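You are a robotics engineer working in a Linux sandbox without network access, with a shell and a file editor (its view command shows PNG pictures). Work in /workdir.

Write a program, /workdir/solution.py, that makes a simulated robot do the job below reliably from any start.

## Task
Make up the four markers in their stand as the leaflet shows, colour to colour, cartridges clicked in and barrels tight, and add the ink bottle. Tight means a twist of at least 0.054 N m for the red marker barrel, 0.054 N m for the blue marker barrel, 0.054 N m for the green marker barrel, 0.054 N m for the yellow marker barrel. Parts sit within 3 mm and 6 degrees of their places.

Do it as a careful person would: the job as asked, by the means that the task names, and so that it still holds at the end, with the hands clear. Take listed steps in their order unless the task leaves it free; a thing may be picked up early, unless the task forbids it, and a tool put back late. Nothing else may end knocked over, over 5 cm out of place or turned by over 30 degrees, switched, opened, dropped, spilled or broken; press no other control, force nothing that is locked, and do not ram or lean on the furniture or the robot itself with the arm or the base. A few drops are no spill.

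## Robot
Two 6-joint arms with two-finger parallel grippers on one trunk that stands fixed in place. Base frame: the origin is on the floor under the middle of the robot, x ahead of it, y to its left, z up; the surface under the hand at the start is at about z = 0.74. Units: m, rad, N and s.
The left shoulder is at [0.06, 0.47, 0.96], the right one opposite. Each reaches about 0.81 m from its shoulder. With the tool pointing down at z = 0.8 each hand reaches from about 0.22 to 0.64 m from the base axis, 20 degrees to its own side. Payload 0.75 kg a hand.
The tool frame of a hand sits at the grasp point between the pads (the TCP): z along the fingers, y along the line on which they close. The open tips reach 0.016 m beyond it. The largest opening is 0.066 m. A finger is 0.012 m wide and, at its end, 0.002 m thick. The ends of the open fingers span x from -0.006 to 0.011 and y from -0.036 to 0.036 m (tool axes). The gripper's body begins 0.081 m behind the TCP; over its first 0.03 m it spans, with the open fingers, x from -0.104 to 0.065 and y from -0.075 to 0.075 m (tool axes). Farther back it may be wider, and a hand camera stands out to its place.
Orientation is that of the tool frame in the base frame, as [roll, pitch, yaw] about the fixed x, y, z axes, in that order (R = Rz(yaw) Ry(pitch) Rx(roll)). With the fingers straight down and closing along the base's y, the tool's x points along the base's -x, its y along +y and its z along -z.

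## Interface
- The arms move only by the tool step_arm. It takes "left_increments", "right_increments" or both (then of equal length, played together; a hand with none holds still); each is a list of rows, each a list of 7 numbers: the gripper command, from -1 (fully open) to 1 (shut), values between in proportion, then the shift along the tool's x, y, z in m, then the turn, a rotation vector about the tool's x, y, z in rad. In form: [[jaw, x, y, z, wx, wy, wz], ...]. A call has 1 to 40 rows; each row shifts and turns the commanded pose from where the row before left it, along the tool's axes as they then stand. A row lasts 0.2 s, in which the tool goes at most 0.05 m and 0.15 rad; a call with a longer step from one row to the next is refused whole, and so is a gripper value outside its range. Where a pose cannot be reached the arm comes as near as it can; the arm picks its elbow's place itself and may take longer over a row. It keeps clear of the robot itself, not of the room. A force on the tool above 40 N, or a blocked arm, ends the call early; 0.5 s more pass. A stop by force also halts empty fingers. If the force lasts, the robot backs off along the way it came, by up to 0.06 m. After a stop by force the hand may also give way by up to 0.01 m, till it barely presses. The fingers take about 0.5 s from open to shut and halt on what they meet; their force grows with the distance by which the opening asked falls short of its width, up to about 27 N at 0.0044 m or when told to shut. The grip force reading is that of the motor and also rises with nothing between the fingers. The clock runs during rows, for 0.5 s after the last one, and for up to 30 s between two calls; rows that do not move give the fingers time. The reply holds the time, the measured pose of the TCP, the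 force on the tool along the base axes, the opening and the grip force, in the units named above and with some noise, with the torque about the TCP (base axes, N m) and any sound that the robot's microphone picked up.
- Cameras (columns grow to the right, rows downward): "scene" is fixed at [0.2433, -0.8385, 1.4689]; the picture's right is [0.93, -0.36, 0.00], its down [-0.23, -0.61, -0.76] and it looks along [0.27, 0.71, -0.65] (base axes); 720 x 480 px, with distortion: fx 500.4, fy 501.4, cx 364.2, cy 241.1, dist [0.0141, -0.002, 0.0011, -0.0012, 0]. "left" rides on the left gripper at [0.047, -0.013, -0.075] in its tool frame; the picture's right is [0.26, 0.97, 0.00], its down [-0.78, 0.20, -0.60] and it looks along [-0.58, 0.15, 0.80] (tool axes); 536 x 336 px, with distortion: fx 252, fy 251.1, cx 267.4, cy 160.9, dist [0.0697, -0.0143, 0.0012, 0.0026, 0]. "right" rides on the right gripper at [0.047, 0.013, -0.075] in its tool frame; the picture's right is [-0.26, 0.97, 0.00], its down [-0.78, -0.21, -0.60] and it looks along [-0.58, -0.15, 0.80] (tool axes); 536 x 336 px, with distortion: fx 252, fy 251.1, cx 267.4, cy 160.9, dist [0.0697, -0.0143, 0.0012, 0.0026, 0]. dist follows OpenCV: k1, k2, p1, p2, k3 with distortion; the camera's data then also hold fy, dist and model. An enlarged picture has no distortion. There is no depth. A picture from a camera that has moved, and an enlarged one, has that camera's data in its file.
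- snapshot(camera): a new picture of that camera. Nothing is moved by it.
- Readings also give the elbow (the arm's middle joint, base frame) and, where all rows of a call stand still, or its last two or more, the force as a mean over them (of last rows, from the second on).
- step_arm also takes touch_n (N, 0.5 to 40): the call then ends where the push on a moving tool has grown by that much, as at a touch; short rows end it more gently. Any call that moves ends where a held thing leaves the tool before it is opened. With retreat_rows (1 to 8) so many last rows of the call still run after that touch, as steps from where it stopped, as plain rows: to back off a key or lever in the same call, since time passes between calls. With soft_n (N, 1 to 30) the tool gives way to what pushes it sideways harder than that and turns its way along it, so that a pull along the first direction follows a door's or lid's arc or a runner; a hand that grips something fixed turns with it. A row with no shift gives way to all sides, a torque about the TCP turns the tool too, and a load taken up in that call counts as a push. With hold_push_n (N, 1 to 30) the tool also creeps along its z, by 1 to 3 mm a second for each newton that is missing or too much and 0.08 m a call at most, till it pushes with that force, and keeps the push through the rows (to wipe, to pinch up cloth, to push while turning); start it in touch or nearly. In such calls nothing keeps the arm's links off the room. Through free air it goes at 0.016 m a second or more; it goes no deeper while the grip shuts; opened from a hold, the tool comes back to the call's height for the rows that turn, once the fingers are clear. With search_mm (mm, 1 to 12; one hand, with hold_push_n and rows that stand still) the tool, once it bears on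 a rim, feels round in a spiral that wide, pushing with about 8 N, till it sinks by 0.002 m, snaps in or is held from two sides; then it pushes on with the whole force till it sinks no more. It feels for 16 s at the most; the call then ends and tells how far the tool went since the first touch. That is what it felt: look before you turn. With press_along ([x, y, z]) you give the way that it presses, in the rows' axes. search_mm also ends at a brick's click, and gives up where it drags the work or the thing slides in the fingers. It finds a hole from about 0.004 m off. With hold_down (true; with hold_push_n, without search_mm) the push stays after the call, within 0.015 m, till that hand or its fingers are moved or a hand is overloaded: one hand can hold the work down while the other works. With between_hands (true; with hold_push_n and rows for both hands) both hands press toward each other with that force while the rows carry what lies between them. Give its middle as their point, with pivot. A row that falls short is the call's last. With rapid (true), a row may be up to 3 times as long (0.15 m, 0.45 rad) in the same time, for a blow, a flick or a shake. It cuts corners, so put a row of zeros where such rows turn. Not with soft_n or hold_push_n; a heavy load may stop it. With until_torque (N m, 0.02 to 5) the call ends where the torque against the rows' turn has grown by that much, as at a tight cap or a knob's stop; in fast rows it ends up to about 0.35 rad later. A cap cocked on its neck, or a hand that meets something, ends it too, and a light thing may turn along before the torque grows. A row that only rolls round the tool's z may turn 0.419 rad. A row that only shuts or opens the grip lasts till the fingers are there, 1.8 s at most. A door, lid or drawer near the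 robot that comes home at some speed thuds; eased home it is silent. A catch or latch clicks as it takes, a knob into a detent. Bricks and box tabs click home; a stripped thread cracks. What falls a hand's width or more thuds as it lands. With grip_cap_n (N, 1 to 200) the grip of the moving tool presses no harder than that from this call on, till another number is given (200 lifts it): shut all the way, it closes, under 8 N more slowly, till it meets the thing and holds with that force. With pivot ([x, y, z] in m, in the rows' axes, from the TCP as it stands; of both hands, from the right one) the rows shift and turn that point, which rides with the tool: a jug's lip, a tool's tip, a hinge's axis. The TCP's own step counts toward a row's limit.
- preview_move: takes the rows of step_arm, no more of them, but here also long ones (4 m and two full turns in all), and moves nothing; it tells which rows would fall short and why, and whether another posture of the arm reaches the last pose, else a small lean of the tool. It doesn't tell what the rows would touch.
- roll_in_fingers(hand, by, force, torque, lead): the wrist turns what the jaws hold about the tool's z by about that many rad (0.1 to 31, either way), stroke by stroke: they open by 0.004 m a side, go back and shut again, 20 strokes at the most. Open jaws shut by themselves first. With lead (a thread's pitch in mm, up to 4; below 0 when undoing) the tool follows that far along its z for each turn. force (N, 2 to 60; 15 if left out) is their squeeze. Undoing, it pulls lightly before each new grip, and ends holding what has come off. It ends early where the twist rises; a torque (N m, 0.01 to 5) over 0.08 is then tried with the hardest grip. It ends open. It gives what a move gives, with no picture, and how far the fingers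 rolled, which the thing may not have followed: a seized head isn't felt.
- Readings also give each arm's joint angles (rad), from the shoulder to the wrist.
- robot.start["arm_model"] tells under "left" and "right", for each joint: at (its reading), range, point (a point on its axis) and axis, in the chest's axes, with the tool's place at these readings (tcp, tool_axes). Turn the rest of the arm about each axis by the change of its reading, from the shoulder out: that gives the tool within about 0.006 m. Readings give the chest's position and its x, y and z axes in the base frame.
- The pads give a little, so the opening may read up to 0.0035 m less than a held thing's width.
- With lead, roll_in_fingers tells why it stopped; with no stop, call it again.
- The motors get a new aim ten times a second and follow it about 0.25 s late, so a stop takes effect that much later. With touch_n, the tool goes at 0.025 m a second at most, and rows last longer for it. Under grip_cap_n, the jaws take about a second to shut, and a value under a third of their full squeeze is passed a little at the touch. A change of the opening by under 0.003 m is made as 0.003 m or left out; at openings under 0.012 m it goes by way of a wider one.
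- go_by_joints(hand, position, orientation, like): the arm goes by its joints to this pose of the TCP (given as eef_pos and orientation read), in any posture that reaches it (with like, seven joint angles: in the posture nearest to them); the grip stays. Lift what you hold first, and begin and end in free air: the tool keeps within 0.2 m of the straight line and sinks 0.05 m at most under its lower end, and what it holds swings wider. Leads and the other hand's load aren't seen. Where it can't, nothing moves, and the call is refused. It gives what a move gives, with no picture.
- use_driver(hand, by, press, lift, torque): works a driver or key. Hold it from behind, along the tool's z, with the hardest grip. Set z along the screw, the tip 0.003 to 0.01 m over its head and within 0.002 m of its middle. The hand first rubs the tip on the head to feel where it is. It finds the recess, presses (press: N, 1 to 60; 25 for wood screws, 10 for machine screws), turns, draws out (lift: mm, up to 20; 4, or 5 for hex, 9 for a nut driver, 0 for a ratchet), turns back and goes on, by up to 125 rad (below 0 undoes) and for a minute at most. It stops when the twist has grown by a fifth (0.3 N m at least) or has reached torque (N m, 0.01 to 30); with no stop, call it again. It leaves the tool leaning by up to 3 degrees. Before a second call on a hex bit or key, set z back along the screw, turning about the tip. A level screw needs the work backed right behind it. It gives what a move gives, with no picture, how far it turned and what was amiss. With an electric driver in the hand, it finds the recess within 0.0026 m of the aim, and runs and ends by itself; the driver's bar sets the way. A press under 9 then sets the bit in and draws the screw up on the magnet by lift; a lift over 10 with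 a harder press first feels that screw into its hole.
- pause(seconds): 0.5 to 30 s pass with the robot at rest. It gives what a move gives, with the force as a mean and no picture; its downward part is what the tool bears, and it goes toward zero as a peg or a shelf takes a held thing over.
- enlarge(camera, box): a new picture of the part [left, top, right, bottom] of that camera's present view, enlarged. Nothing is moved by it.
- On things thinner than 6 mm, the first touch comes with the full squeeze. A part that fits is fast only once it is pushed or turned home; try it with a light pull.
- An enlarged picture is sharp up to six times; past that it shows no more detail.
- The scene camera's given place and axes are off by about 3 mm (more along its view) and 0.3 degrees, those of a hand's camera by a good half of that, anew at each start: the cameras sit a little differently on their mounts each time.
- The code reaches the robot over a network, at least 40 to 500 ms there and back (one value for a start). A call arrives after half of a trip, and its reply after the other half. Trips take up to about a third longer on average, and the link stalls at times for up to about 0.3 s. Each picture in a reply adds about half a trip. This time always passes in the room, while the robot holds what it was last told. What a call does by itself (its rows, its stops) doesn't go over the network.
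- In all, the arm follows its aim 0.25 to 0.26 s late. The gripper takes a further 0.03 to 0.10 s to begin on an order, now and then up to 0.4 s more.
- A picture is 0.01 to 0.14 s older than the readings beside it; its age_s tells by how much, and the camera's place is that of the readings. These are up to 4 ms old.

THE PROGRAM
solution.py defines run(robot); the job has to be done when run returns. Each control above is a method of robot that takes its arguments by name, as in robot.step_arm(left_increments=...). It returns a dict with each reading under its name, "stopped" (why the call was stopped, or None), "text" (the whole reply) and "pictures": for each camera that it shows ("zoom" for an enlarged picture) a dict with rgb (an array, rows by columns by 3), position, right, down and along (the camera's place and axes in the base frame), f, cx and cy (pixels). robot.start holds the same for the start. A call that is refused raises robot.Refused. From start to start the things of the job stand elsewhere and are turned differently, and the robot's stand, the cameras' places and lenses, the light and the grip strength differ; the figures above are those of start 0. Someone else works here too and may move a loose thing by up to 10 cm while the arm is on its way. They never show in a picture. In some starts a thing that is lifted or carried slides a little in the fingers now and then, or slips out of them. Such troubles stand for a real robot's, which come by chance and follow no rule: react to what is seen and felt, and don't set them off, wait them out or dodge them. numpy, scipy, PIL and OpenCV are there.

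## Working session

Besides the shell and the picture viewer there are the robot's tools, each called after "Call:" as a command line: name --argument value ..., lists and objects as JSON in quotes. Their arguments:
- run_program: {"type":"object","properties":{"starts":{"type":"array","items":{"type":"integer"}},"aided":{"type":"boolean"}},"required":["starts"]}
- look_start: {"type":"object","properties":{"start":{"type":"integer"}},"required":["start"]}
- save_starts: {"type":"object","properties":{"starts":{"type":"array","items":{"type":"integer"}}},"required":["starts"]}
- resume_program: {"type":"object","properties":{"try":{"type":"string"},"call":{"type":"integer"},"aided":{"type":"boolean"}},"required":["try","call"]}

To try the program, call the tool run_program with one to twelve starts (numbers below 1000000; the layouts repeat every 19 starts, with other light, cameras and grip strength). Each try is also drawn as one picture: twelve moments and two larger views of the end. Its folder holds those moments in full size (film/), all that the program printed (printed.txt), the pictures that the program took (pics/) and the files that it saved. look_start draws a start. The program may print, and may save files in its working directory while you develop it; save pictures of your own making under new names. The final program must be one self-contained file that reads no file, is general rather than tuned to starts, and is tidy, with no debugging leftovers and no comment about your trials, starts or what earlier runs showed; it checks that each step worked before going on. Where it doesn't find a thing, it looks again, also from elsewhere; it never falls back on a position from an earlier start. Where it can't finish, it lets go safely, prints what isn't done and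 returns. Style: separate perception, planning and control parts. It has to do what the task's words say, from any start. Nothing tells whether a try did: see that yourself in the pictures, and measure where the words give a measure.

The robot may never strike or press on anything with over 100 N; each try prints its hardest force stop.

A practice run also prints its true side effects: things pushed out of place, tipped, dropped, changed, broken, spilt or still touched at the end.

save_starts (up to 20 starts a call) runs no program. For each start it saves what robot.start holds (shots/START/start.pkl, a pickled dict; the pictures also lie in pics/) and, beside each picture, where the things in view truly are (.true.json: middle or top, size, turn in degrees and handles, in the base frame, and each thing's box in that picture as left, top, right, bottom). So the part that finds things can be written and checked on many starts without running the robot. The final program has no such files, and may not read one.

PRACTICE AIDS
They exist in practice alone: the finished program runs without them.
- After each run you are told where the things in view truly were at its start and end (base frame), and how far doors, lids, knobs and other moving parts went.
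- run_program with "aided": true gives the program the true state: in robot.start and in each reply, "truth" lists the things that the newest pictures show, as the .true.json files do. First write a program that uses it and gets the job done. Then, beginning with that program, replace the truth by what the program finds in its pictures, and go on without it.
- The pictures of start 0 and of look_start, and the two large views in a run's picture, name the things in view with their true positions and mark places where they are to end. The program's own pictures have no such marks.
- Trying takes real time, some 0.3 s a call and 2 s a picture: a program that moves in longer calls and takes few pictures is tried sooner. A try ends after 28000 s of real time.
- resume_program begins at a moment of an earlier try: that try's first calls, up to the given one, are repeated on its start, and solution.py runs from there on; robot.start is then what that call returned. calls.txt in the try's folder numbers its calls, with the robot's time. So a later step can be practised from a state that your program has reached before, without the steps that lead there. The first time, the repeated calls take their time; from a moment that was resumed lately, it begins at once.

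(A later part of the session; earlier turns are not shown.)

```bash
cd /workdir && cat src/f_plan.py
```

```text
# ======================================================================
# Planning: the scene, and what the hand would touch in it
# ======================================================================


BODY_FRONT, BODY_TOP = 0.19, 0.855   # the robot's own trunk, with the margin that the arms keep from it
SEAT_HEIGHT = {NIB: -0.030, CARTRIDGE: 0.012, BARREL: 0.012, BOTTLE: -0.012}   # of each part's foot, over the stand's top


def frustum(z0, x0, y0, z1, x1, y1, spacing):
    """Points all over a block with a rectangle at each end; lengths in mm, the result in m."""
    counts = [int(size / spacing) + 2 for size in (np.ptp([*x0, *x1]), np.ptp([*y0, *y1]), abs(z1 - z0))]
    u, v, w = (grid.ravel() for grid in np.meshgrid(*(np.linspace(0, 1, count) for count in counts)))
    ends = [np.column_stack([x[0] + u * (x[1] - x[0]), y[0] + v * (y[1] - y[0]), np.full(len(u), z)])
            for x, y, z in ((x0, y0, z0), (x1, y1, z1))]
    return (ends[0] + w[:, None] * (ends[1] - ends[0]))[(u * (1 - u) * v * (1 - v) * w * (1 - w)) == 0] / 1000


def block(x, y, z, spacing=11):
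    return frustum(z[0], x, y, z[1], x, y, spacing)


def finger_points(fineness):
    return np.vstack([frustum(17.4, (-1.7, 8), (0, 2), 0, (-8, 11.6), (0, 9.5), 5 / fineness),
                      frustum(0, (-8, 11.6), (0, 9.5), -25, (-19, 18), (2, 21), 8 / fineness),
                      frustum(-25, (-24, 24), (3, 24), -68, (-30, 32), (6, 31), 11 / fineness)])


FINGER, FINE_FINGER = finger_points(1), finger_points(3)
HAND_BODY = np.vstack([block((-38, 35), (-81, 81), (-65, -100)), block((35, 69), (-32, 32), (-62, -92)),
                       block((-113, -60), (-28, 28), (-86, -137)), block((-60, 15), (-30, 30), (-100, -130), 15),
                       block((-40, 40), (-40, 40), (-130, -240), 20)])


def hand_points(opening, finger=FINGER):
    finger = finger + EY * opening / 2
    return np.vstack([finger, finger * [1, -1, 1], HAND_BODY])


def box_distance(points, half):
    beyond = np.abs(points) - half
    return np.linalg.norm(np.maximum(beyond, 0), axis=-1) + np.minimum(beyond.max(-1), 0)


class Part:
    """A part and its pose, which is None while the part is in a hand or its whereabouts are unknown."""

    def __init__(self, shape, colour=None, T=None):
        self.shape, self.colour, self.T = shape, colour, T
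        self.name = f"{colour} {shape.kind}" if colour else shape.kind
        self.in_stand = self.clicked = self.done = False
        self.last_seen, self.setbacks = None, 0
        self.misses = []   # orientations of the tool in which it didn't go into its seat

    def lose(self):
        self.last_seen, self.T, self.in_stand, self.done = self.middle, None, False, False

    @property
    def middle(self):
        return apply(self.T, EZ * self.shape.length / 2)

    @property
    def upright(self):
        return self.T[2, 2] > 0.8

    def distance(self, points):
        local = apply(inv(self.T), points)
        low, high, radius = self.shape.cylinders.T
        out = np.hypot(local[:, 0], local[:, 1])[:, None] - radius
        beyond = np.maximum(low - local[:, 2:], local[:, 2:] - high)
        return float(np.min(np.hypot(np.maximum(out, 0), np.maximum(beyond, 0)) + np.minimum(np.maximum(out, beyond), 0)))


class Scene:
    """What is known of the things on the table."""

    def __init__(self):
        self.stand = None
        self.parts = {(shape, colour): Part(shape, colour) for shape in (NIB, CARTRIDGE, BARREL) for colour in COLOURS}
        self.parts[BOTTLE, None] = Part(BOTTLE)
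        self.collars, self.boards, self.failed_strokes = [], {}, []
        self.trail = []   # where the stand has been on its way to the present goal
        self.front, self.back = 0.3, 0.62
        self.unseen = 0.84   # the height up to which things that haven't been found yet may stand
        self.level = 0.0   # how much higher than their nominal heights the floors appeared at the last close look

    def things(self):
        return [part for part in [*self.parts.values(), *self.collars] if part.T is not None]

    def alike(self, part):
        """The other parts of the same colour whose places are known."""
        return [other for other in self.parts.values()
                if other.colour == part.colour and other is not part and other.T is not None]

    def in_work_area(self, point):
        return self.front - 0.1 < point[0] < self.back - 0.02 and abs(point[1]) < 0.9

    def on_board(self, point):
        return self.floor(point) == BOARD_TOP

    def add_collars(self, poses):
        for T in poses:
            if all(norm(T[:3, 3] - old.T[:3, 3]) > 0.018 for old in self.collars):
                self.collars.append(Part(COLLAR, None, T))

    def rest(self, part, T, close=False):
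        """Take a loose part to be at a pose, set down flat if it nearly is. A close look tells the floor's level."""
        part.T, part.in_stand = T, False
        axis = EZ if part.upright else unit(T[:3, 2] * [1, 1, 0])
        under = part.shape.length / 2 if part.upright else part.shape.radius
        afloat = part.middle[2] - under - self.floor(part.middle)
        doubt = 2 if part.shape is CARTRIDGE and not part.upright else 1   # a thin part's distance shows poorly
        if angle_between(axis, T[:3, 2]) < 0.09 * doubt and -0.006 * doubt < afloat < 0.006:
            if close:
                self.level = float(np.clip(afloat, -0.003, 0.003))
            middle = part.middle + EZ * (self.level - afloat)
            part.T = pose(turn_between(T[:3, 2], axis) @ T[:3, :3], middle - axis * part.shape.length / 2)

    def put_stand(self, T):
        """Take the stand, with all that is in it, to be at a new pose."""
        T = stand_pose(place_of(T))
        for part in self.things():
            if part.in_stand:
                part.T = T @ inv(self.stand) @ part.T
        self.stand = T

    def put_board(self, side, T):
        """Take a board, with all that is on it, to be at a new pose."""
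        T = stand_pose(place_of(T)) @ shift(z=BOARD_TOP - STAND_TOP)
        if side in self.boards:
            move, back = T @ inv(self.boards[side]), inv(self.boards[side])
            for part in [*self.parts.values(), *self.collars]:
                where = part.last_seen if part.T is None else part.middle
                if where is not None and np.all(np.abs(apply(back, where)[:2]) < BOARD_HALF):
                    part.T, part.last_seen = None if part.T is None else move @ part.T, apply(move, where)
        self.boards[side] = T

    @staticmethod
    def socket(part):
        """Where along the stand a part belongs."""
        return RECESS_X if part.shape is BOTTLE else SOCKET_X[part.colour]

    def seat(self, part):
        """A part's pose once it is in place."""
        return self.stand @ shift(self.socket(part), 0.0, SEAT_HEIGHT[part.shape])

    def misplacement(self, part, T):
        """How far a part at a pose is over its seat, beside it and aslant."""
        middle = EZ * part.shape.length / 2
        offset = apply(inv(self.seat(part)) @ T, middle) - middle
        return np.array([offset[2], norm(offset[:2]), angle_between(T[:3, 2], EZ)])

    def put_in(self, part):
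        part.T, part.in_stand = self.seat(part), True

    def filled(self):
        return [part.colour or "bottle" for part in self.things() if part.in_stand]

    def floor(self, points):
        """Height of the table, or of the board or the stand on it, under points."""
        points = np.asarray(points, float)
        height = np.full(points.shape[:-1], TABLE_Z)
        tops = [(board, BOARD_HALF, BOARD_TOP) for board in self.boards.values()] + [(self.stand, STAND_HALF, STAND_TOP)]
        for T, half, top in tops:
            height[np.all(np.abs(apply(inv(T), points)[..., :2]) < half, axis=-1)] = top
        return height

    def clearance(self, points, ignore=(), enough=0.03):
        """Least distance of points from the scene, up to `enough`; `ignore` may hold parts, "stand" and "floor"."""
        least = min(enough, np.min(self.back + 0.25 * (points[:, 2] - TABLE_Z) - points[:, 0]))
        points = points[points[:, 2] < 0.885 + enough]
        if not len(points):
            return least
        least = min(least, np.min(np.maximum(points[:, 0] - BODY_FRONT, points[:, 2] - BODY_TOP)),
                    points[:, 2].min() - self.unseen)
        if "floor" not in ignore:
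            least = min(least, np.min(points[:, 2] - self.floor(points)) - self.level)
        if "stand" not in ignore:
            local = apply(inv(self.stand), points) + EZ * STAND_HEIGHT / 2
            least = min(least, box_distance(local, (*STAND_HALF, STAND_HEIGHT / 2)).min())
        for part in self.things():
            if part not in ignore:
                near = np.abs(points - part.middle).max(1) < part.shape.length / 2 + part.shape.radius + max(least, 0)
                if near.any():
                    least = min(least, part.distance(points[near]) + (0.0 if part.upright else 0.002))
        return least


def grasp_pose(lean, height, pad=PAD):
    """A part's pose in the tool frame when pinched at a height; at a positive lean its foot is on the camera's side."""
    up = np.array([-math.sin(lean), 0.0, -math.cos(lean)])
    return pose(np.column_stack([EY, np.cross(up, EY), up]), pad - up * height)


def arm_points(kin, q, points):
    """Points over an arm's forearm and its hand."""
    elbow, wrist = kin.chain(q)[:2]
    forearm = np.linspace(elbow, wrist, 12)[:, None] + 0.035 * np.vstack([np.eye(3), -np.eye(3)])
    return np.vstack([forearm.reshape(-1, 3), apply(kin.forward(q), points)])


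def route(kin, scene, start, goal, points, others, margin=0.012):
    """Joint stations that take the hand through free air, clear of the `others` points too, or None."""
    others = cKDTree(others)

    def gap(q):
        cloud = arm_points(kin, q, points)
        return min(scene.clearance(cloud), others.query(cloud, distance_upper_bound=0.06)[0].min() - 0.02)

    def free(a, b, growth=0.004):
        count = int(np.max(np.abs(b - a) * [30, 30, 25, 8, 12, 8])) + 2
        gain = growth * np.arange(count)   # from where it starts or ends close to something, the gap has to widen
        needed = np.minimum(margin, np.minimum(gap(a) + gain, gap(b) + gain[::-1]))
        return all(gap(a + (b - a) * k / (count - 1)) > needed[k] - 0.003 for k in range(count))

    def lifted(q, height):
        over = kin.inverse(raised(kin.forward(q), height))
        return over if over is not None else q - np.array([0, height / 0.5, 0, 0, 0, 0])

    if free(start, goal):
        return [goal]
    for growth, height in itertools.product((0.004, 0.0), (0.04, 0.08, 0.13, 0.2)):
        first, last = lifted(start, height), lifted(goal, height)
        if free(start, first, growth) and free(last, goal):
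            for tuck in (0.0, 0.25, 0.5):
                middle = (first + last) / 2 - np.array([0, tuck, -0.5 * tuck, 0, 0, 0])
                if free(first, middle) and free(middle, last):
                    return [first, middle, last, goal]
    return None


def merit(kin, scene, poses, points, ignore=()):
    """How good a run of tool poses is for the arm's joints and for clearance (up to 2), or None if it won't do."""
    leeway, gap = 0.25, 0.008
    joints = [kin.inverse(T, 0.04) for T in poses]
    if any(q is None for q in joints) or np.ptp(joints, axis=0).max() > 0.9:
        return None
    for T, q in zip(poses, joints):
        leeway, gap = min(leeway, kin.leeway(q)), scene.clearance(apply(T, points), ignore, gap)
        if gap < 0.0012:
            return None
    return math.sqrt(leeway / 0.25) + math.sqrt(gap / 0.008)


class Pick:
    """A way to pinch a part: the arm, the tool's pose, the part's width there and the opening to come in with."""

    def __init__(self, merit, kin, tool, width, opening):
        self.merit, self.kin, self.tool, self.width, self.opening = merit, kin, tool, width, opening
        self.leave = None   # where the part is to be put down again, if it is only being moved


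def best_pick(options):
    return max(options, key=lambda pick: pick.merit, default=None)


def best_of(ways):
    return max(ways, key=lambda way: way[0], default=None)


def try_pick(kin, scene, part, tool, width, cost=0.0, ignore=()):
    """The pick near a tool pose with the widest opening that there is room for, if there is any."""
    if tool[2, 2] > -0.5 or kin.inverse(tool, 0.04) is None:
        return None
    ignore = [part, *ignore] + (["stand"] if not part.upright and scene.floor(part.middle) == STAND_TOP else [])
    for slack in (0.016, 0.011, 0.007):
        opening = min(width + slack, FULL_OPENING)
        tips = apply(tool, [[x, side * opening / 2, TIP_Z] for side in (-1, 1) for x in TIP_X])
        lift = max(0.0, np.max(scene.floor(tips) + scene.level + 0.0025 - tips[:, 2]))
        if not part.upright and tips[:, 2].reshape(2, 2).min(1).mean() + lift > apply(tool, PAD)[2] - 0.0018:
            continue
        T = raised(tool, lift)
        poses = [T, backed(T, 0.02), backed(T, 0.05), raised(T, GRIPS[part.shape][3])]
        value = merit(kin, scene, poses, hand_points(opening), ignore)
        if value is not None:
            return Pick(value + 40 * slack - cost, kin, T, width, opening)
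    return None


def picks(kin, scene, part, lean, height, cost=0.0, skew=0.0):
    """The ways to pinch a part across its axis at a height, the fingers leaning to it by an angle.

    With a skew they come askew to a lying part, which then swivels as they shut.
    """
    low, high, radii = part.shape.cylinders.T
    width = 2 * radii[(high > height - 0.0065) & (part.upright | (low < height + 0.0065))].max()
    if not part.upright:
        level = math.atan2(-part.T[2, 0], part.T[2, 1])
        turns = [(level + flip + tilt, 3 * abs(tilt)) for flip in (0.0, math.pi) for tilt in (0.0, -0.15, 0.15, -0.3, 0.3)]
    elif part.shape is NIB:
        turns = [(turn, 0.0) for turn in np.arange(6) * math.pi / 3 + math.pi / 6]
    else:
        turns = [(turn, 0.0) for turn in np.arange(24) * math.pi / 12]
    pinch = apply(part.T, EZ * height)
    T = pose(rot(EZ * skew), pinch) @ pose(p=-pinch) @ part.T
    width = (width + 0.014 * abs(math.sin(skew))) / math.cos(skew)
    options = (try_pick(kin, scene, part, turned(T, turn) @ inv(grasp_pose(math.radians(lean), height)), width,
                        cost + extra) for turn, extra in turns)
    return [pick for pick in options if pick]


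def lengthwise_picks(kin, scene, part, cost):
    """The ways to pinch a short lying part by its two ends."""
    if part.upright or part.shape.length > FULL_OPENING - 0.01:
        return []
    options = []
    for sign, tilt in itertools.product((1, -1), (0.0, -0.3, 0.3)):
        y = sign * part.T[:3, 2]
        z = rot(y * tilt) @ unit(y * y[2] - EZ)
        tool = pose(np.column_stack([np.cross(y, z), y, z]), part.middle) @ pose(p=-PAD)
        options.append(try_pick(kin, scene, part, tool, part.shape.length, cost + abs(tilt)))
    return [pick for pick in options if pick]


def wedging_picks(kin, scene, part):
    """The ways to pinch a part that lies along a board's edge: one finger comes down on its flank and rolls it off."""
    if part.upright:
        return []
    across, width, options = unit(np.cross(part.T[:3, 2], EZ)), 2 * part.shape.radius, []
    for way, sign, tilt in itertools.product((across, -across), (1, -1), (0.0, -0.3, 0.3, -0.6, 0.6)):
        if scene.floor(part.middle - way * (width / 2 + 0.012)) == BOARD_TOP > scene.floor(part.middle):
            pinch = apply(part.T, EZ * 0.6 * part.shape.length) + way * 0.0105
            tool = pose(pointing(heading(sign * part.T[:3, 2]), tilt), pinch) @ pose(p=-PAD)
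            options.append(try_pick(kin, scene, part, tool, width, abs(tilt), ["floor"]))
    return [pick for pick in options if pick]


def placements(kin, scene, part, grasp, target, turns, lift):
    """The ways (merit, tool pose) to put a held part at a target, turned about its axis by any of the given angles."""
    points = hand_points(2 * part.shape.radius + 0.009)
    for turn in turns:
        tool = turned(target, turn) @ inv(grasp)
        value = merit(kin, scene, [tool, backed(tool, 0.03), raised(tool, lift)], points, [part])
        if value is not None:
            yield value, tool


def in_sight(view, points):
    """Share of some points that a picture shows clear of its borders and of the fingers."""
    pixels = view.pixels(points)
    ahead = apply(inv(view.frame), points)[:, 2] > 0.02
    return float(np.mean(ahead & view.inside(pixels, 8) & (view.sample(pixels, view.hidden) < 0.5)))


def facing(mount, target, azimuth, elevation, distance, spin=0.0, row=-0.22):
    """The tool pose whose camera looks down at a target, which then shows a little above the picture's middle."""
    ray = mount[:3, :3] @ unit([0.0, row, 1.0])
    sight = flat(azimuth) * math.cos(elevation) - EZ * math.sin(elevation)
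    R = pointing(azimuth, 0.0, spin)
    R = turn_between(R @ ray, sight) @ R
    return pose(R, target - distance * sight - R @ mount[:3, 3])


def viewpoints(kin, mount, scene, target, distances, points, elevations=(0.8, 1.1, 1.4)):
    """Joint angles from which the hand's camera has a target in view, with the hand well clear of everything."""
    found = []
    for distance, elevation, azimuth, spin in itertools.product(
            distances, elevations, np.arange(12) * math.pi / 6, np.arange(4) * math.pi / 2):
        tool = facing(mount, target, azimuth, elevation, distance, spin)
        q = kin.inverse(tool, 0.15) if tool[2, 2] < -0.6 else None
        if q is not None and abs(q[3]) < 1.8 and abs(q[5]) < 2.6:
            cloud = apply(tool, points)
            if cloud[:, 2].min() > 0.85 and scene.clearance(cloud) > 0.025:
                found.append(q)
    return found


def effort(a, b):
    return norm((a - b) * [2.0, 2.0, 2.0, 1.0, 1.0, 0.7])


def varied_tour(options, start, count):
    """Some of the given joint angles, as unlike each other as may be, in a handy order."""
    chosen, tour = [min(options, key=lambda q: effort(q, start))], [start]
    while len(chosen) < count:
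        chosen.append(max(options, key=lambda q: min(effort(q, other) for other in chosen)))
    while chosen:
        tour.append(chosen.pop(int(np.argmin([effort(q, tour[-1]) for q in chosen]))))
    return tour[1:]


# Per kind of part: the height at which to pinch it, the leans of the fingers to it (degrees, the best first) when
# it stands and when it lies, and how far to lift it.
GRIPS = {NIB: (0.038, (30, 20, 40, 50, 10, 0), (48, 52, 44, 56, 60, 64), 0.04),
         CARTRIDGE: (0.053, (15, 20, 10, 25, 30, 0, 36, 42), (50, 54, 46, 58, 62), 0.035),
         BARREL: (0.070, (0, 10, 20, 30, 40), (50, 54, 46, 58, 62), 0.045),
         BOTTLE: (0.055, (0, 10, 20, 30, 40), (50, 54, 46, 58, 62), 0.04)}
OFFER_LEANS = (110, 120, 100, 130, 90)   # of fingers that take a lying part to hand it on, away from its top
OFFER_HEIGHT = {NIB: 0.023, CARTRIDGE: 0.030, BARREL: 0.038, BOTTLE: 0.022}
MEETING_HEIGHTS, MEETING_SLACK = (0.90, 0.945), 0.012
# Heights of a part over its seat: where it hovers, where it meets the rim that it has to clear, where it is past it.
HOVER = {NIB: 0.036, CARTRIDGE: 0.022, BARREL: 0.072, BOTTLE: 0.025}
RIM = {NIB: 0.012, CARTRIDGE: 0.009, BARREL: 0.062, BOTTLE: 0.012}
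PAST_RIM = {NIB: 0.003, CARTRIDGE: 0.0023, BARREL: 0.054, BOTTLE: 0.0027}
RUN_UP = 0.006   # above the hovering height, for the joints to take up their play


def upright_reach(kin):
    """How far from its shoulder an arm can hold its hand upright over a barrel in the stand."""
    height = STAND_TOP + SEAT_HEIGHT[BARREL] + GRIPS[BARREL][0] + 0.048
    under, way = kin.shoulder * [1, 1, 0] + EZ * height, flat(-0.8 * np.sign(kin.shoulder[1]))
    return max(reach for reach in np.arange(0.5, 0.62, 0.001)
               if kin.inverse(pose(pointing(0.0), under + way * reach) @ pose(p=-PAD), 0.04) is not None)


def best_seating(kin, scene, part, grasp):
    """The best way (merit, tool pose) to bring a part in a given grasp to its seat, or None."""
    turns = np.arange(6) * math.pi / 3 if part.shape is NIB else np.arange(24) * math.pi / 12
    short = 0.005 if part.shape is NIB else 0.0
    options = placements(kin, scene, part, grasp, raised(scene.seat(part), short), turns, HOVER[part.shape] + RUN_UP - short)
    return best_of((value - 0.6 * sum(norm(rotvec(R.T @ tool[:3, :3])) < 0.6 for R in part.misses), raised(tool, -short))
                   for value, tool in options)


def best_transfer(kin, scene, part, quick=False):
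    """The best pick from which a part can go straight to its seat, or None."""
    height, standing, lying_down, _ = GRIPS[part.shape]
    leans, options = standing if part.upright else lying_down, []
    for rank, lean in enumerate(leans[:3] if quick else leans):
        pick = best_pick(picks(kin, scene, part, lean, height, 0.06 * rank))
        seating = pick and best_seating(kin, scene, part, inv(pick.tool) @ part.T)
        if seating:
            pick.merit += seating[0] - 2
            options.append(pick)
    return best_pick(options)


def free_spots(scene, part, near):
    """Places on the boards and on the table next to them with room for a part, the nearest to a point first."""
    spots = []
    for board in scene.boards.values():
        for x, y in itertools.product(np.arange(-0.12, 0.13, 0.03), np.arange(-0.21, 0.22, 0.03)):
            spot = apply(board, [x, y, 0.0])
            around = spot + ring(8) * (part.shape.length / 2 + 0.008)
            floors = scene.floor(around)
            spot[2] = around[:, 2] = floors.max() + 0.01
            if np.ptp(floors) == 0 and floors[0] < STAND_TOP and around[:, 0].min() > scene.front + 0.01:
                if scene.clearance(np.vstack([around, spot]), [part, "floor"]) > 0.008:
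                    spots.append(spot + EZ * (scene.level - 0.01))
    return sorted(spots, key=lambda spot: norm(spot - near))


def best_restaging(kin, scene, part, onward):
    """A pick that moves a part to where `onward()` finds a good way to take it, or None."""
    height, standing, _, lift = GRIPS[part.shape]
    if part.upright:
        options = [pick for rank, lean in enumerate(standing) for pick in picks(kin, scene, part, lean, height, 0.06 * rank)]
    else:
        options = lengthwise_picks(kin, scene, part, 0.7)
        for skew in (0.0, 0.35, -0.35, 0.7, -0.7):
            for lean, share in itertools.product((90, 75, 105, 60, 120, 45, 135), (0.6, 0.75, 0.45, 0.87, 0.96)):
                cost = 0.004 * abs(lean - 90) + abs(share - 0.6)
                options += picks(kin, scene, part, lean, share * part.shape.length, cost, skew)
            if options:
                break
    pick = best_pick(options or wedging_picks(kin, scene, part))
    if pick is None:
        return None
    was, ways = part.T, []
    ground = pose(p=part.middle - EZ * (part.shape.length / 2 if part.upright else part.shape.radius))
    for rank, spot in enumerate(free_spots(scene, part, part.middle)[::2]):
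        for turn in np.arange(-3, 5) * math.pi / 4:
            move = pose(rot(EZ * turn), spot) @ inv(ground)
            tool = move @ pick.tool
            down = merit(kin, scene, [tool, raised(tool, lift)], hand_points(pick.opening), [part, "floor"])
            if down is not None:
                part.T = move @ was
                following = onward()
                part.T = was
                if following:
                    ways.append((down + following.merit - 0.03 * rank - 0.03 * abs(turn), move @ was))
        if len(ways) > 8:
            break
    if not ways:
        return None
    pick.leave = best_of(ways)[1]
    return pick


def meetings(shape, given):
    """The grasps (merit, grasp) in which a second hand can take a part by its top from a hand that holds it."""
    width = 2 * shape.radius
    other = cKDTree(apply(inv(given), hand_points(width + 0.004, FINE_FINGER)))
    points, found = np.vstack([hand_points(width), hand_points(width + MEETING_SLACK)]), []
    needed = np.where(points[:, 2] > -0.012, 0.0025, 0.012)
    turns = np.arange(6) * math.pi / 3 + math.pi / 6 if shape is NIB else np.arange(12) * math.pi / 6
    for lean, turn in itertools.product((0, 15, 30), turns):
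        grasp = turned(grasp_pose(math.radians(lean), GRIPS[shape][0]), turn)
        room = min(np.min(other.query(apply(inv(grasp), points - EZ * back), distance_upper_bound=0.04)[0] / needed)
                   for back in (0.0, 0.015, 0.04))
        if room > 1:
            found.append((0.5 * min(room, 2.5) - 0.02 * abs(lean - 15), grasp))
    return sorted(found, key=lambda way: -way[0])


def meeting_places(giver, taker, offset, height):
    """The places (ease, giver's tool pose) where the hands can come together, the giver's at an offset from the taker's."""
    azimuths = -np.sign(taker.shoulder[1]) * np.radians([60, 90, 120])
    for x, azimuth, tilt, spin in itertools.product((0.37, 0.43), azimuths, (0.4, 0.7, 1.0), np.arange(12) * math.pi / 6):
        taking = pose(pointing(azimuth, tilt, spin), [x, 0.0, height])
        hands = [(giver, taking @ offset), (taker, taking)]
        joints = [kin.inverse(T, 0.15) for kin, T in hands]
        if all(q is not None for q in joints) and all(kin.inverse(backed(T, 0.08), 0.1) is not None for kin, T in hands):
            yield sum(min(kin.leeway(q), 0.4) - 0.1 * abs(q[3]) for kin, q in zip((giver, taker), joints)), taking @ offset


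def best_handover(giver, taker, scene, part, given):
    """The best way (merit, giver's tool pose, taker's grasp) to pass a held part on in the air, or None."""
    grasps, points = meetings(part.shape, given), hand_points(0.03)
    for height in MEETING_HEIGHTS:
        ways = []
        for value, grasp in grasps:
            seating = best_seating(taker, scene, part, grasp)
            if seating:
                places = meeting_places(giver, taker, grasp @ inv(given), height)
                ways += [(value + seating[0] + ease, giving, grasp) for ease, giving in places]
            if len(ways) > 40:
                break
        for way in sorted(ways, key=lambda way: -way[0]):
            poses = [backed(T, back) for T in (way[1], way[1] @ given @ inv(way[2])) for back in (0.0, 0.04, 0.08)]
            if all(scene.clearance(apply(T, points)) > 0.025 for T in poses):
                return way
    return None


def best_offer(giver, taker, scene, part, quick=False):
    """The best pick of a lying part from which the other hand can take it over and seat it, or None."""
    options = [pick for rank, lean in enumerate(OFFER_LEANS[:1] if quick else OFFER_LEANS) for sign in (1, -1)
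               for pick in picks(giver, scene, part, sign * lean, OFFER_HEIGHT[part.shape], 0.08 * rank)]
    for pick in sorted(options, key=lambda pick: -pick.merit)[:4]:
        if quick or best_handover(giver, taker, scene, part, inv(pick.tool) @ part.T):
            return pick
    return None


def best_fetch(arms, scene, part, quick=False):
    """The best pick by one of the arms (left, right) from which a part gets to its seat, or None."""
    options = []
    for giver, taker in (arms, arms[::-1]):
        ways = [(best_transfer(giver, scene, part, quick), giver, 0.0 if part.upright else 1.5)]
        if not part.upright:
            ways.append((best_offer(giver, taker, scene, part, quick), taker, 0.0))
        for pick, seater, cost in ways:
            if pick:
                pick.merit -= cost + 0.5 * (seater is arms[0])
                options.append(pick)
    return best_pick(options)


def best_move(arms, scene, parts):
    """Which of some loose parts to take next and how: on to its seat if any can be, else to a better place."""
    options = [(part, best_fetch(arms, scene, part)) for part in parts]
    if not any(pick for _, pick in options):
        options = [(part, best_restaging(kin, scene, part, lambda: best_fetch(arms, scene, part, True)))
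                   for part in parts for kin in arms]
    return max(((part, pick) for part, pick in options if pick), default=(None, None),
               key=lambda option: option[1].merit - option[0].setbacks)


def best_laying(kin, scene, part, grasp):
    """The pose in which to leave a held part at a free spot so that it has the least way to fall, or None."""
    points, ways = hand_points(2 * part.shape.radius + 0.012), []
    hull = apply(grasp, part.shape.hull())
    for spot in free_spots(scene, part, kin.shoulder + 0.45 * EX)[:12]:
        for tilt, spin in itertools.product((0.0, 0.45, 0.9), np.arange(4) * math.pi / 2):
            R = pointing(heading(spot - kin.shoulder), tilt, spin)
            middle, under = R @ hull.mean(0), min((hull @ R[2]).min(), (points @ R[2]).min() - 0.004)
            tool = pose(R, spot - [middle[0], middle[1], under])
            value = merit(kin, scene, [tool, raised(tool, 0.04)], points, [part])
            if value is not None:
                ways.append((value - 100 * (middle[2] - under), tool @ grasp))
    return best_of(ways)[1] if ways else None
```

```bash
cd /workdir && cat src/i_job.py
```

```text
# ======================================================================
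# The job
# ======================================================================

BOTTLE_REACH, LEANING_REACH = 0.68, 0.725   # from a shoulder, with fingers that lean as far as a bottle or a cartridge lets
SETBACKS = 11   # per part, before it is given up


class Job:
    """The left hand fetches nibs and cartridges; the right one, which reaches the stand upright, does the rest."""

    def __init__(self, robot):
        self.link, self.scene = Link(robot), Scene()
        chest = np.array(robot.start["chest position"], float)
        self.hands = [Hand(Arm(self.link, name, Kinematics(robot.start["arm_model"][name], chest)), self.scene)
                      for name in ("left", "right")]
        self.left, self.right = self.hands
        self.left.partner, self.right.partner = self.right, self.left
        self.arms = [hand.kin for hand in self.hands]
        self.home, self.current, self.strokes = None, None, 0

    def working(self, hand):
        """A hand, with the other one out of its way."""
        hand.partner.park()
        return hand

    def hand_of(self, kin):
        return self.working(self.hands[self.arms.index(kin)])

    # ---- finding things

    def scene_view(self):
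        view = View(self.link.call("snapshot", camera="scene")["pictures"]["scene"])
        view.white = white_of(view)
        return view

    def look_at(self, target, unlike=()):
        """A picture of a place by the hand that is nearer to it, or else by the other; None if neither can."""
        for hand in sorted(self.hands, key=lambda hand: norm(target - hand.kin.shoulder)):
            view = self.working(hand).look_at(target, unlike=unlike)
            if view:
                return view
        return None

    def locate_stand(self, hand=None):
        """Find the stand, first about where it was and then all over the table."""
        scene, views = self.scene, []
        elsewhere = [np.array([x, y, STAND_TOP]) for x in (0.42, 0.55) for y in (0.0, -0.15, 0.15)]
        for place in [scene.stand[:3, 3]] * 2 + elsewhere:
            view = hand.look_at(place) if hand and not views else self.look_at(place, views)
            fit = view and find_stand(view, scene.filled())
            dbg("locate", view, fit, scene.stand)
            if fit:
                scene.put_stand(fit.T)
                return
            views += [view] if view else []
            hand = None
        raise Trouble("the stand isn't to be found")

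    def calibrate_arms(self):
        """Learn both arms' errors from the stand. Returns the pictures taken."""
        scene = self.scene
        scene.stand = stand_pose([0.5, 0.0, 0.0])
        for hand in self.hands:
            hand.park()
        fit = find_stand(self.scene_view())
        if fit:
            scene.put_stand(fit.T)
        else:
            self.locate_stand()
        for _ in range(3):
            seen = [self.working(hand).sightings() for hand in self.hands]
            if all(len(sightings) >= 4 for _, sightings in seen):
                group = [sighting for _, sightings in seen for sighting in sightings]
                place = calibrate(self.arms, group)
                misfits = [norm(sighting.misfit(place)) for sighting in group]
                dbg("calibrated", place, np.round(misfits, 1))
                if np.percentile(misfits, 80) < 8:
                    scene.put_stand(stand_pose(place))
                    return [hand.arm.corrected(view) for hand, (views, _) in zip(self.hands, seen) for view in views]
                for kin in self.arms:
                    kin.set_errors(np.zeros(18))
            self.locate_stand()
        raise Trouble("the arms couldn't be calibrated")

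    def view_board(self, hand):
        """Pictures that take in the whole of the board on a hand's side."""
        self.working(hand)
        views = [hand.look_at(np.array([0.45, hand.side * y, BOARD_TOP]), 0.36) for y in (0.25, 0.45)]
        return [view for view in views if view]

    def survey_board(self, hand, shapes):
        """Find the board on a hand's side and the parts on it, from lower viewpoints too if some don't show."""
        scene, views, close = self.scene, self.view_board(hand), []
        parts = [part for part in scene.parts.values() if part.shape in shapes]
        fit = find_board(views, hand.side)
        board = fit.T if fit else shift(0.45, hand.side * 0.35, BOARD_TOP)
        for slant in (0.0, 0.6, 0.9):
            for x, y in ((-0.11, -0.06), (-0.11, 0.06), (0.03, 0.06), (0.03, -0.06)):
                close += [view for view in [hand.look_at(apply(board, [x, y, 0.0]), unlike=close, slant=slant)] if view]
            fit = find_board(views + close, hand.side)
            if fit:
                board, scene.back = fit.T, max(scene.back, fit.T[0, 3] + BOARD_HALF[0] + 0.06)
                scene.put_board(hand.side, board)
            self.take_stock(close[-6:], parts)
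            if all(part.T is not None for part in parts):
                break
        for view in views + close: dbg("survey", view, None, None)
        for part in parts:
            part.last_seen = board[:3, 3]
        for view in close:
            scene.add_collars(find_collars(view, scene.on_board))
        return views + close

    def survey(self, earlier):
        """Find the boards, the parts on them and the table's edge."""
        scene = self.scene
        views = earlier + self.survey_board(self.right, (BARREL, BOTTLE)) + self.survey_board(self.left, (NIB, CARTRIDGE))
        front = find_front(views)
        scene.front = front if front else min([board[0, 3] - BOARD_HALF[0] for board in scene.boards.values()], default=0.3)
        scene.unseen, self.home = 0.0, scene.stand
        dbg("front", front, scene.back)

    def take_stock(self, views, parts):
        """Place each of some parts that is missing where the pictures show it best, apart from others of its colour."""
        scene, found = self.scene, []
        for part in parts:
            if part.T is None:
                rest = [hiding(view, [(other.shape, other.T) for other in scene.alike(part)], 0.004) for view in views]
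                fits = agreed_parts(rest, part.shape, part.colour, scene.floor, scene.in_work_area)
                found += [(fit, part) for fit in fits]
        for fit, part in sorted(found, key=lambda pair: -pair[0].score):
            middle = apply(fit.T, EZ * part.shape.length / 2)
            crowded = any(norm(other.middle - middle) < 0.03 for other in scene.alike(part))
            if part.T is None and fit.score > (0.45 if crowded else 0.2):
                scene.rest(part, fit.T)
                dbg("stock", part, fit.score)

    def search(self, part):
        """Look for a missing part, first where it last was and then farther and farther from there."""
        scene, views = self.scene, []
        if norm((part.last_seen - scene.seat(part)[:3, 3])[:2]) < 0.03:
            scene.put_in(part)   # it may have dropped into its seat
            with contextlib.suppress(Trouble):
                self.working(self.right).check_seat(part, PUT_IN[part.shape], at_hand=False)
            if part.T is not None:
                return
        if scene.on_board(part.last_seen):   # the whole board may have been moved
            side = min(scene.boards, key=lambda side: norm(part.last_seen - scene.boards[side][:3, 3]))
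            hand = self.left if side > 0 else self.right
            fit = find_board(self.view_board(hand), hand.side)
            dbg("board", fit and place_of(fit.T), place_of(scene.boards[hand.side]))
            if fit and norm(fit.T[:2, 3] - scene.boards[side][:2, 3]) > 0.006:
                scene.put_board(hand.side, fit.T)
        last = np.array([*part.last_seen[:2], BOARD_TOP])
        places = sorted((np.array([x, y, BOARD_TOP]) for x in (scene.front + 0.08, scene.front + 0.25)
                         for y in np.arange(-0.6, 0.61, 0.15)), key=lambda place: norm(place - last))
        for place in [last] + places:
            for _ in range(2):
                view = self.look_at(place, views[-1:])
                views += [view] if view else []
                if view: dbg("search", view, None, None)
            self.take_stock(views[-2:], [part])
            if part.T is not None:
                return
        part.setbacks += 3
        raise Trouble(f"the {part.name} isn't to be found")

    # ---- the steps

    def slide_stand(self, shortfall, strokes=8):
        """Slide the stand, with whichever hands are free, until a measure of its place is met."""
        scene = self.scene
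        for _ in range(strokes):
            if measured(shortfall, scene.stand) <= 0:
                scene.trail = []
                break
            free = [hand.kin for hand in self.hands if not hand.held]
            stroke = next_stroke(scene, free, shortfall) if self.strokes < 40 else None
            if stroke is None:
                break
            self.strokes += 1
            dbg("stroke", stroke)
            hand, before = self.hand_of(stroke.kin), scene.stand
            scene.trail.append(before)
            hand.shove(stroke)
            self.locate_stand(hand)
            if travel(before, scene.stand) < 0.3 * travel(before, stroke.stand):
                scene.failed_strokes.append(stroke.bar(stroke.kin, 0.1))

    def fetch(self, parts):
        """Take up the handiest of some loose parts."""
        self.current, pick = best_move(self.arms, self.scene, parts)
        if pick is None:
            self.current = part = min(parts, key=lambda part: part.setbacks)
            if self.scene.floor(part.middle) < STAND_TOP:   # it may lie too close to the stand for the fingers
                self.slide_stand(both(closer_than(0.035, part), self.workable(part.shape)), 3)
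            part.lose()
            raise Trouble(f"there is no way to take the {part.name}")
        part, hand = self.current, self.hand_of(pick.kin)
        hand.arm.grip(pick.opening)
        if not hand.inspect(part, pick.tool):
            part.setbacks += 0.5
            return
        pick = best_move(self.arms, self.scene, [part])[1]
        if pick is None:
            raise Trouble(f"there is no room to take the {part.name}")
        dbg("pick", part, pick)
        hand = self.hand_of(pick.kin)
        hand.take(part, pick)
        if pick.leave is None:
            hand.check_held()
        else:
            hand.put_down(pick.leave)

    def deliver(self, hand):
        """Bring the part that a hand holds to its seat, by way of the other hand if need be."""
        part = self.current = hand.held
        if best_seating(hand.kin, self.scene, part, hand.grasp) is None:
            self.working(hand).partner.receive()
            hand = hand.partner
        self.working(hand).insert()
        hand.check_seat(part, PUT_IN[part.shape])

    def fasten(self, part):
        self.current = part
        if part.shape is CARTRIDGE and not part.clicked:
            self.working(self.right).click_in(part)
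        elif part.shape is BARREL:
            self.working(self.right).screw_on(part)
            self.right.check_seat(part, FITTED)
        part.done = True
        dbg("done", part)

    def workable(self, shape):
        """A measure of how far places of the stand are from letting the arms fit a kind of part and what follows it."""
        scene, right, upright = self.scene, self.right.kin, upright_reach(self.right.kin)
        if shape is BOTTLE:   # the hand can lean less where the markers are on its side of the recess
            reach = max(upright, BOTTLE_REACH - 0.03 * max(0, scene.parts[BOTTLE, None].setbacks - 1))
            return within_reach(scene, [RECESS_X], [(right, reach)], 0.05)
        reaches = [(right, upright)] + ([] if shape is BARREL else [(self.left.kin, LEANING_REACH)])
        return within_reach(scene, list(SOCKET_X.values()), reaches)

    def advance(self, parts):
        """Do the next thing toward getting some parts of one kind into the stand."""
        self.slide_stand(self.workable(parts[0].shape))
        holding = [hand for hand in self.hands if hand.held]
        seated = [part for part in parts if part.in_stand]
        missing = [part for part in parts if part.T is None]
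        if holding:
            self.deliver(holding[0])
        elif seated:
            self.fasten(seated[0])
        elif missing:
            self.current = missing[0]
            self.search(missing[0])
        else:
            self.fetch(parts)

    def lay_down(self, hand):
        part = hand.held
        T = best_laying(hand.kin, self.scene, part, hand.grasp)
        if T is None:
            raise Trouble(f"there is no place to leave the {part.name}")
        self.working(hand).put_down(T)
        part.lose()

    def recover(self, trouble):
        """Get both hands into free air and catch up with what has changed."""
        print(f"setback: {trouble}")
        dbg("trouble", trouble)
        if self.current:
            self.current.setbacks += 1
        for hand in sorted(self.hands, key=lambda hand: bool(hand.held)):
            if not hand.parked():
                hand.retreat()
        for hand in self.hands:
            hand.park()
        self.locate_stand()
        for hand in self.hands:
            hand.fumbles += 1
            if hand.held and hand.fumbles >= FUMBLES:
                self.lay_down(hand)

    def due(self, shape):
        """The parts of a kind that are still to be fitted and can be."""
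        under = {CARTRIDGE: NIB, BARREL: CARTRIDGE}.get(shape)
        return [part for part in self.scene.parts.values() if part.shape is shape and not part.done
                and part.setbacks < SETBACKS and (under is None or self.scene.parts[under, part.colour].done)]

    def attempt(self, step, *arguments):
        """Run a step; after a setback, recover. Returns whether the step went through."""
        self.current = None
        try:
            step(*arguments)
            return True
        except Exception as trouble:   # whatever went wrong, the hands have to get clear
            try:
                self.recover(trouble)
            except Exception as further:
                print(f"setback: {further}")
                dbg("trouble", further)
            return False

    def prepare(self):
        self.survey(self.calibrate_arms())

    def fit_all(self, shape):
        for _ in range(60):
            if not self.due(shape):
                break
            self.attempt(self.advance, self.due(shape))

    def return_stand(self, condition=None):
        """Slide the stand back to where it stood, as far as a further measure of its place allows."""
        for goal in (near_to(self.home, 0.03, 0.3), near_to(self.home), near_to(self.home)):
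            self.attempt(self.slide_stand, both(goal, condition or goal), 3)

    def return_before_bottle(self):
        """Slide the stand back by its empty recess, unless that puts the recess out of reach and it can wait."""
        scene, bottle, workable = self.scene, self.scene.parts[BOTTLE, None], self.workable(BOTTLE)
        present = bottle.T, bottle.in_stand
        scene.put_in(bottle)
        first = measured(workable, self.home) < 0.02 or next_stroke(scene, self.arms, near_to(self.home)) is None
        bottle.T, bottle.in_stand = present
        if first:
            self.return_stand(workable)

    def review(self, part):
        self.current = part
        self.working(self.right).check_seat(part, FITTED, at_hand=False)

    def assemble(self):
        """Fit the parts in the leaflet's order, put the stand back, and make good what a last look finds amiss."""
        for _ in range(2):
            for shape in (NIB, CARTRIDGE, BARREL):
                self.fit_all(shape)
            if self.due(BOTTLE):
                self.return_before_bottle()
            self.fit_all(BOTTLE)
            self.return_stand()
            shown = [part for part in self.scene.parts.values() if part.done and part.shape in (BARREL, BOTTLE)]
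            if all([self.attempt(self.review, part) for part in shown]):
                break

    def finish(self):
        """Lay down whatever is still held, get the hands clear and tell what isn't done."""
        for hand in self.hands * 2:
            if hand.still_holds():
                self.attempt(self.lay_down, hand)
        for hand in self.hands:
            self.attempt(hand.park)
        left_over = [part.name for part in self.scene.parts.values() if not part.done]
        print("not fitted: " + ", ".join(left_over) if left_over else "all parts are fitted")
        if self.home is not None and measured(near_to(self.home), self.scene.stand) > 0.005:
            print("the stand isn't back in its place")


def run(robot):
    job = Job(robot)
    if any(job.attempt(job.prepare) for _ in range(3)):
        job.attempt(job.assemble)
    job.finish()
```

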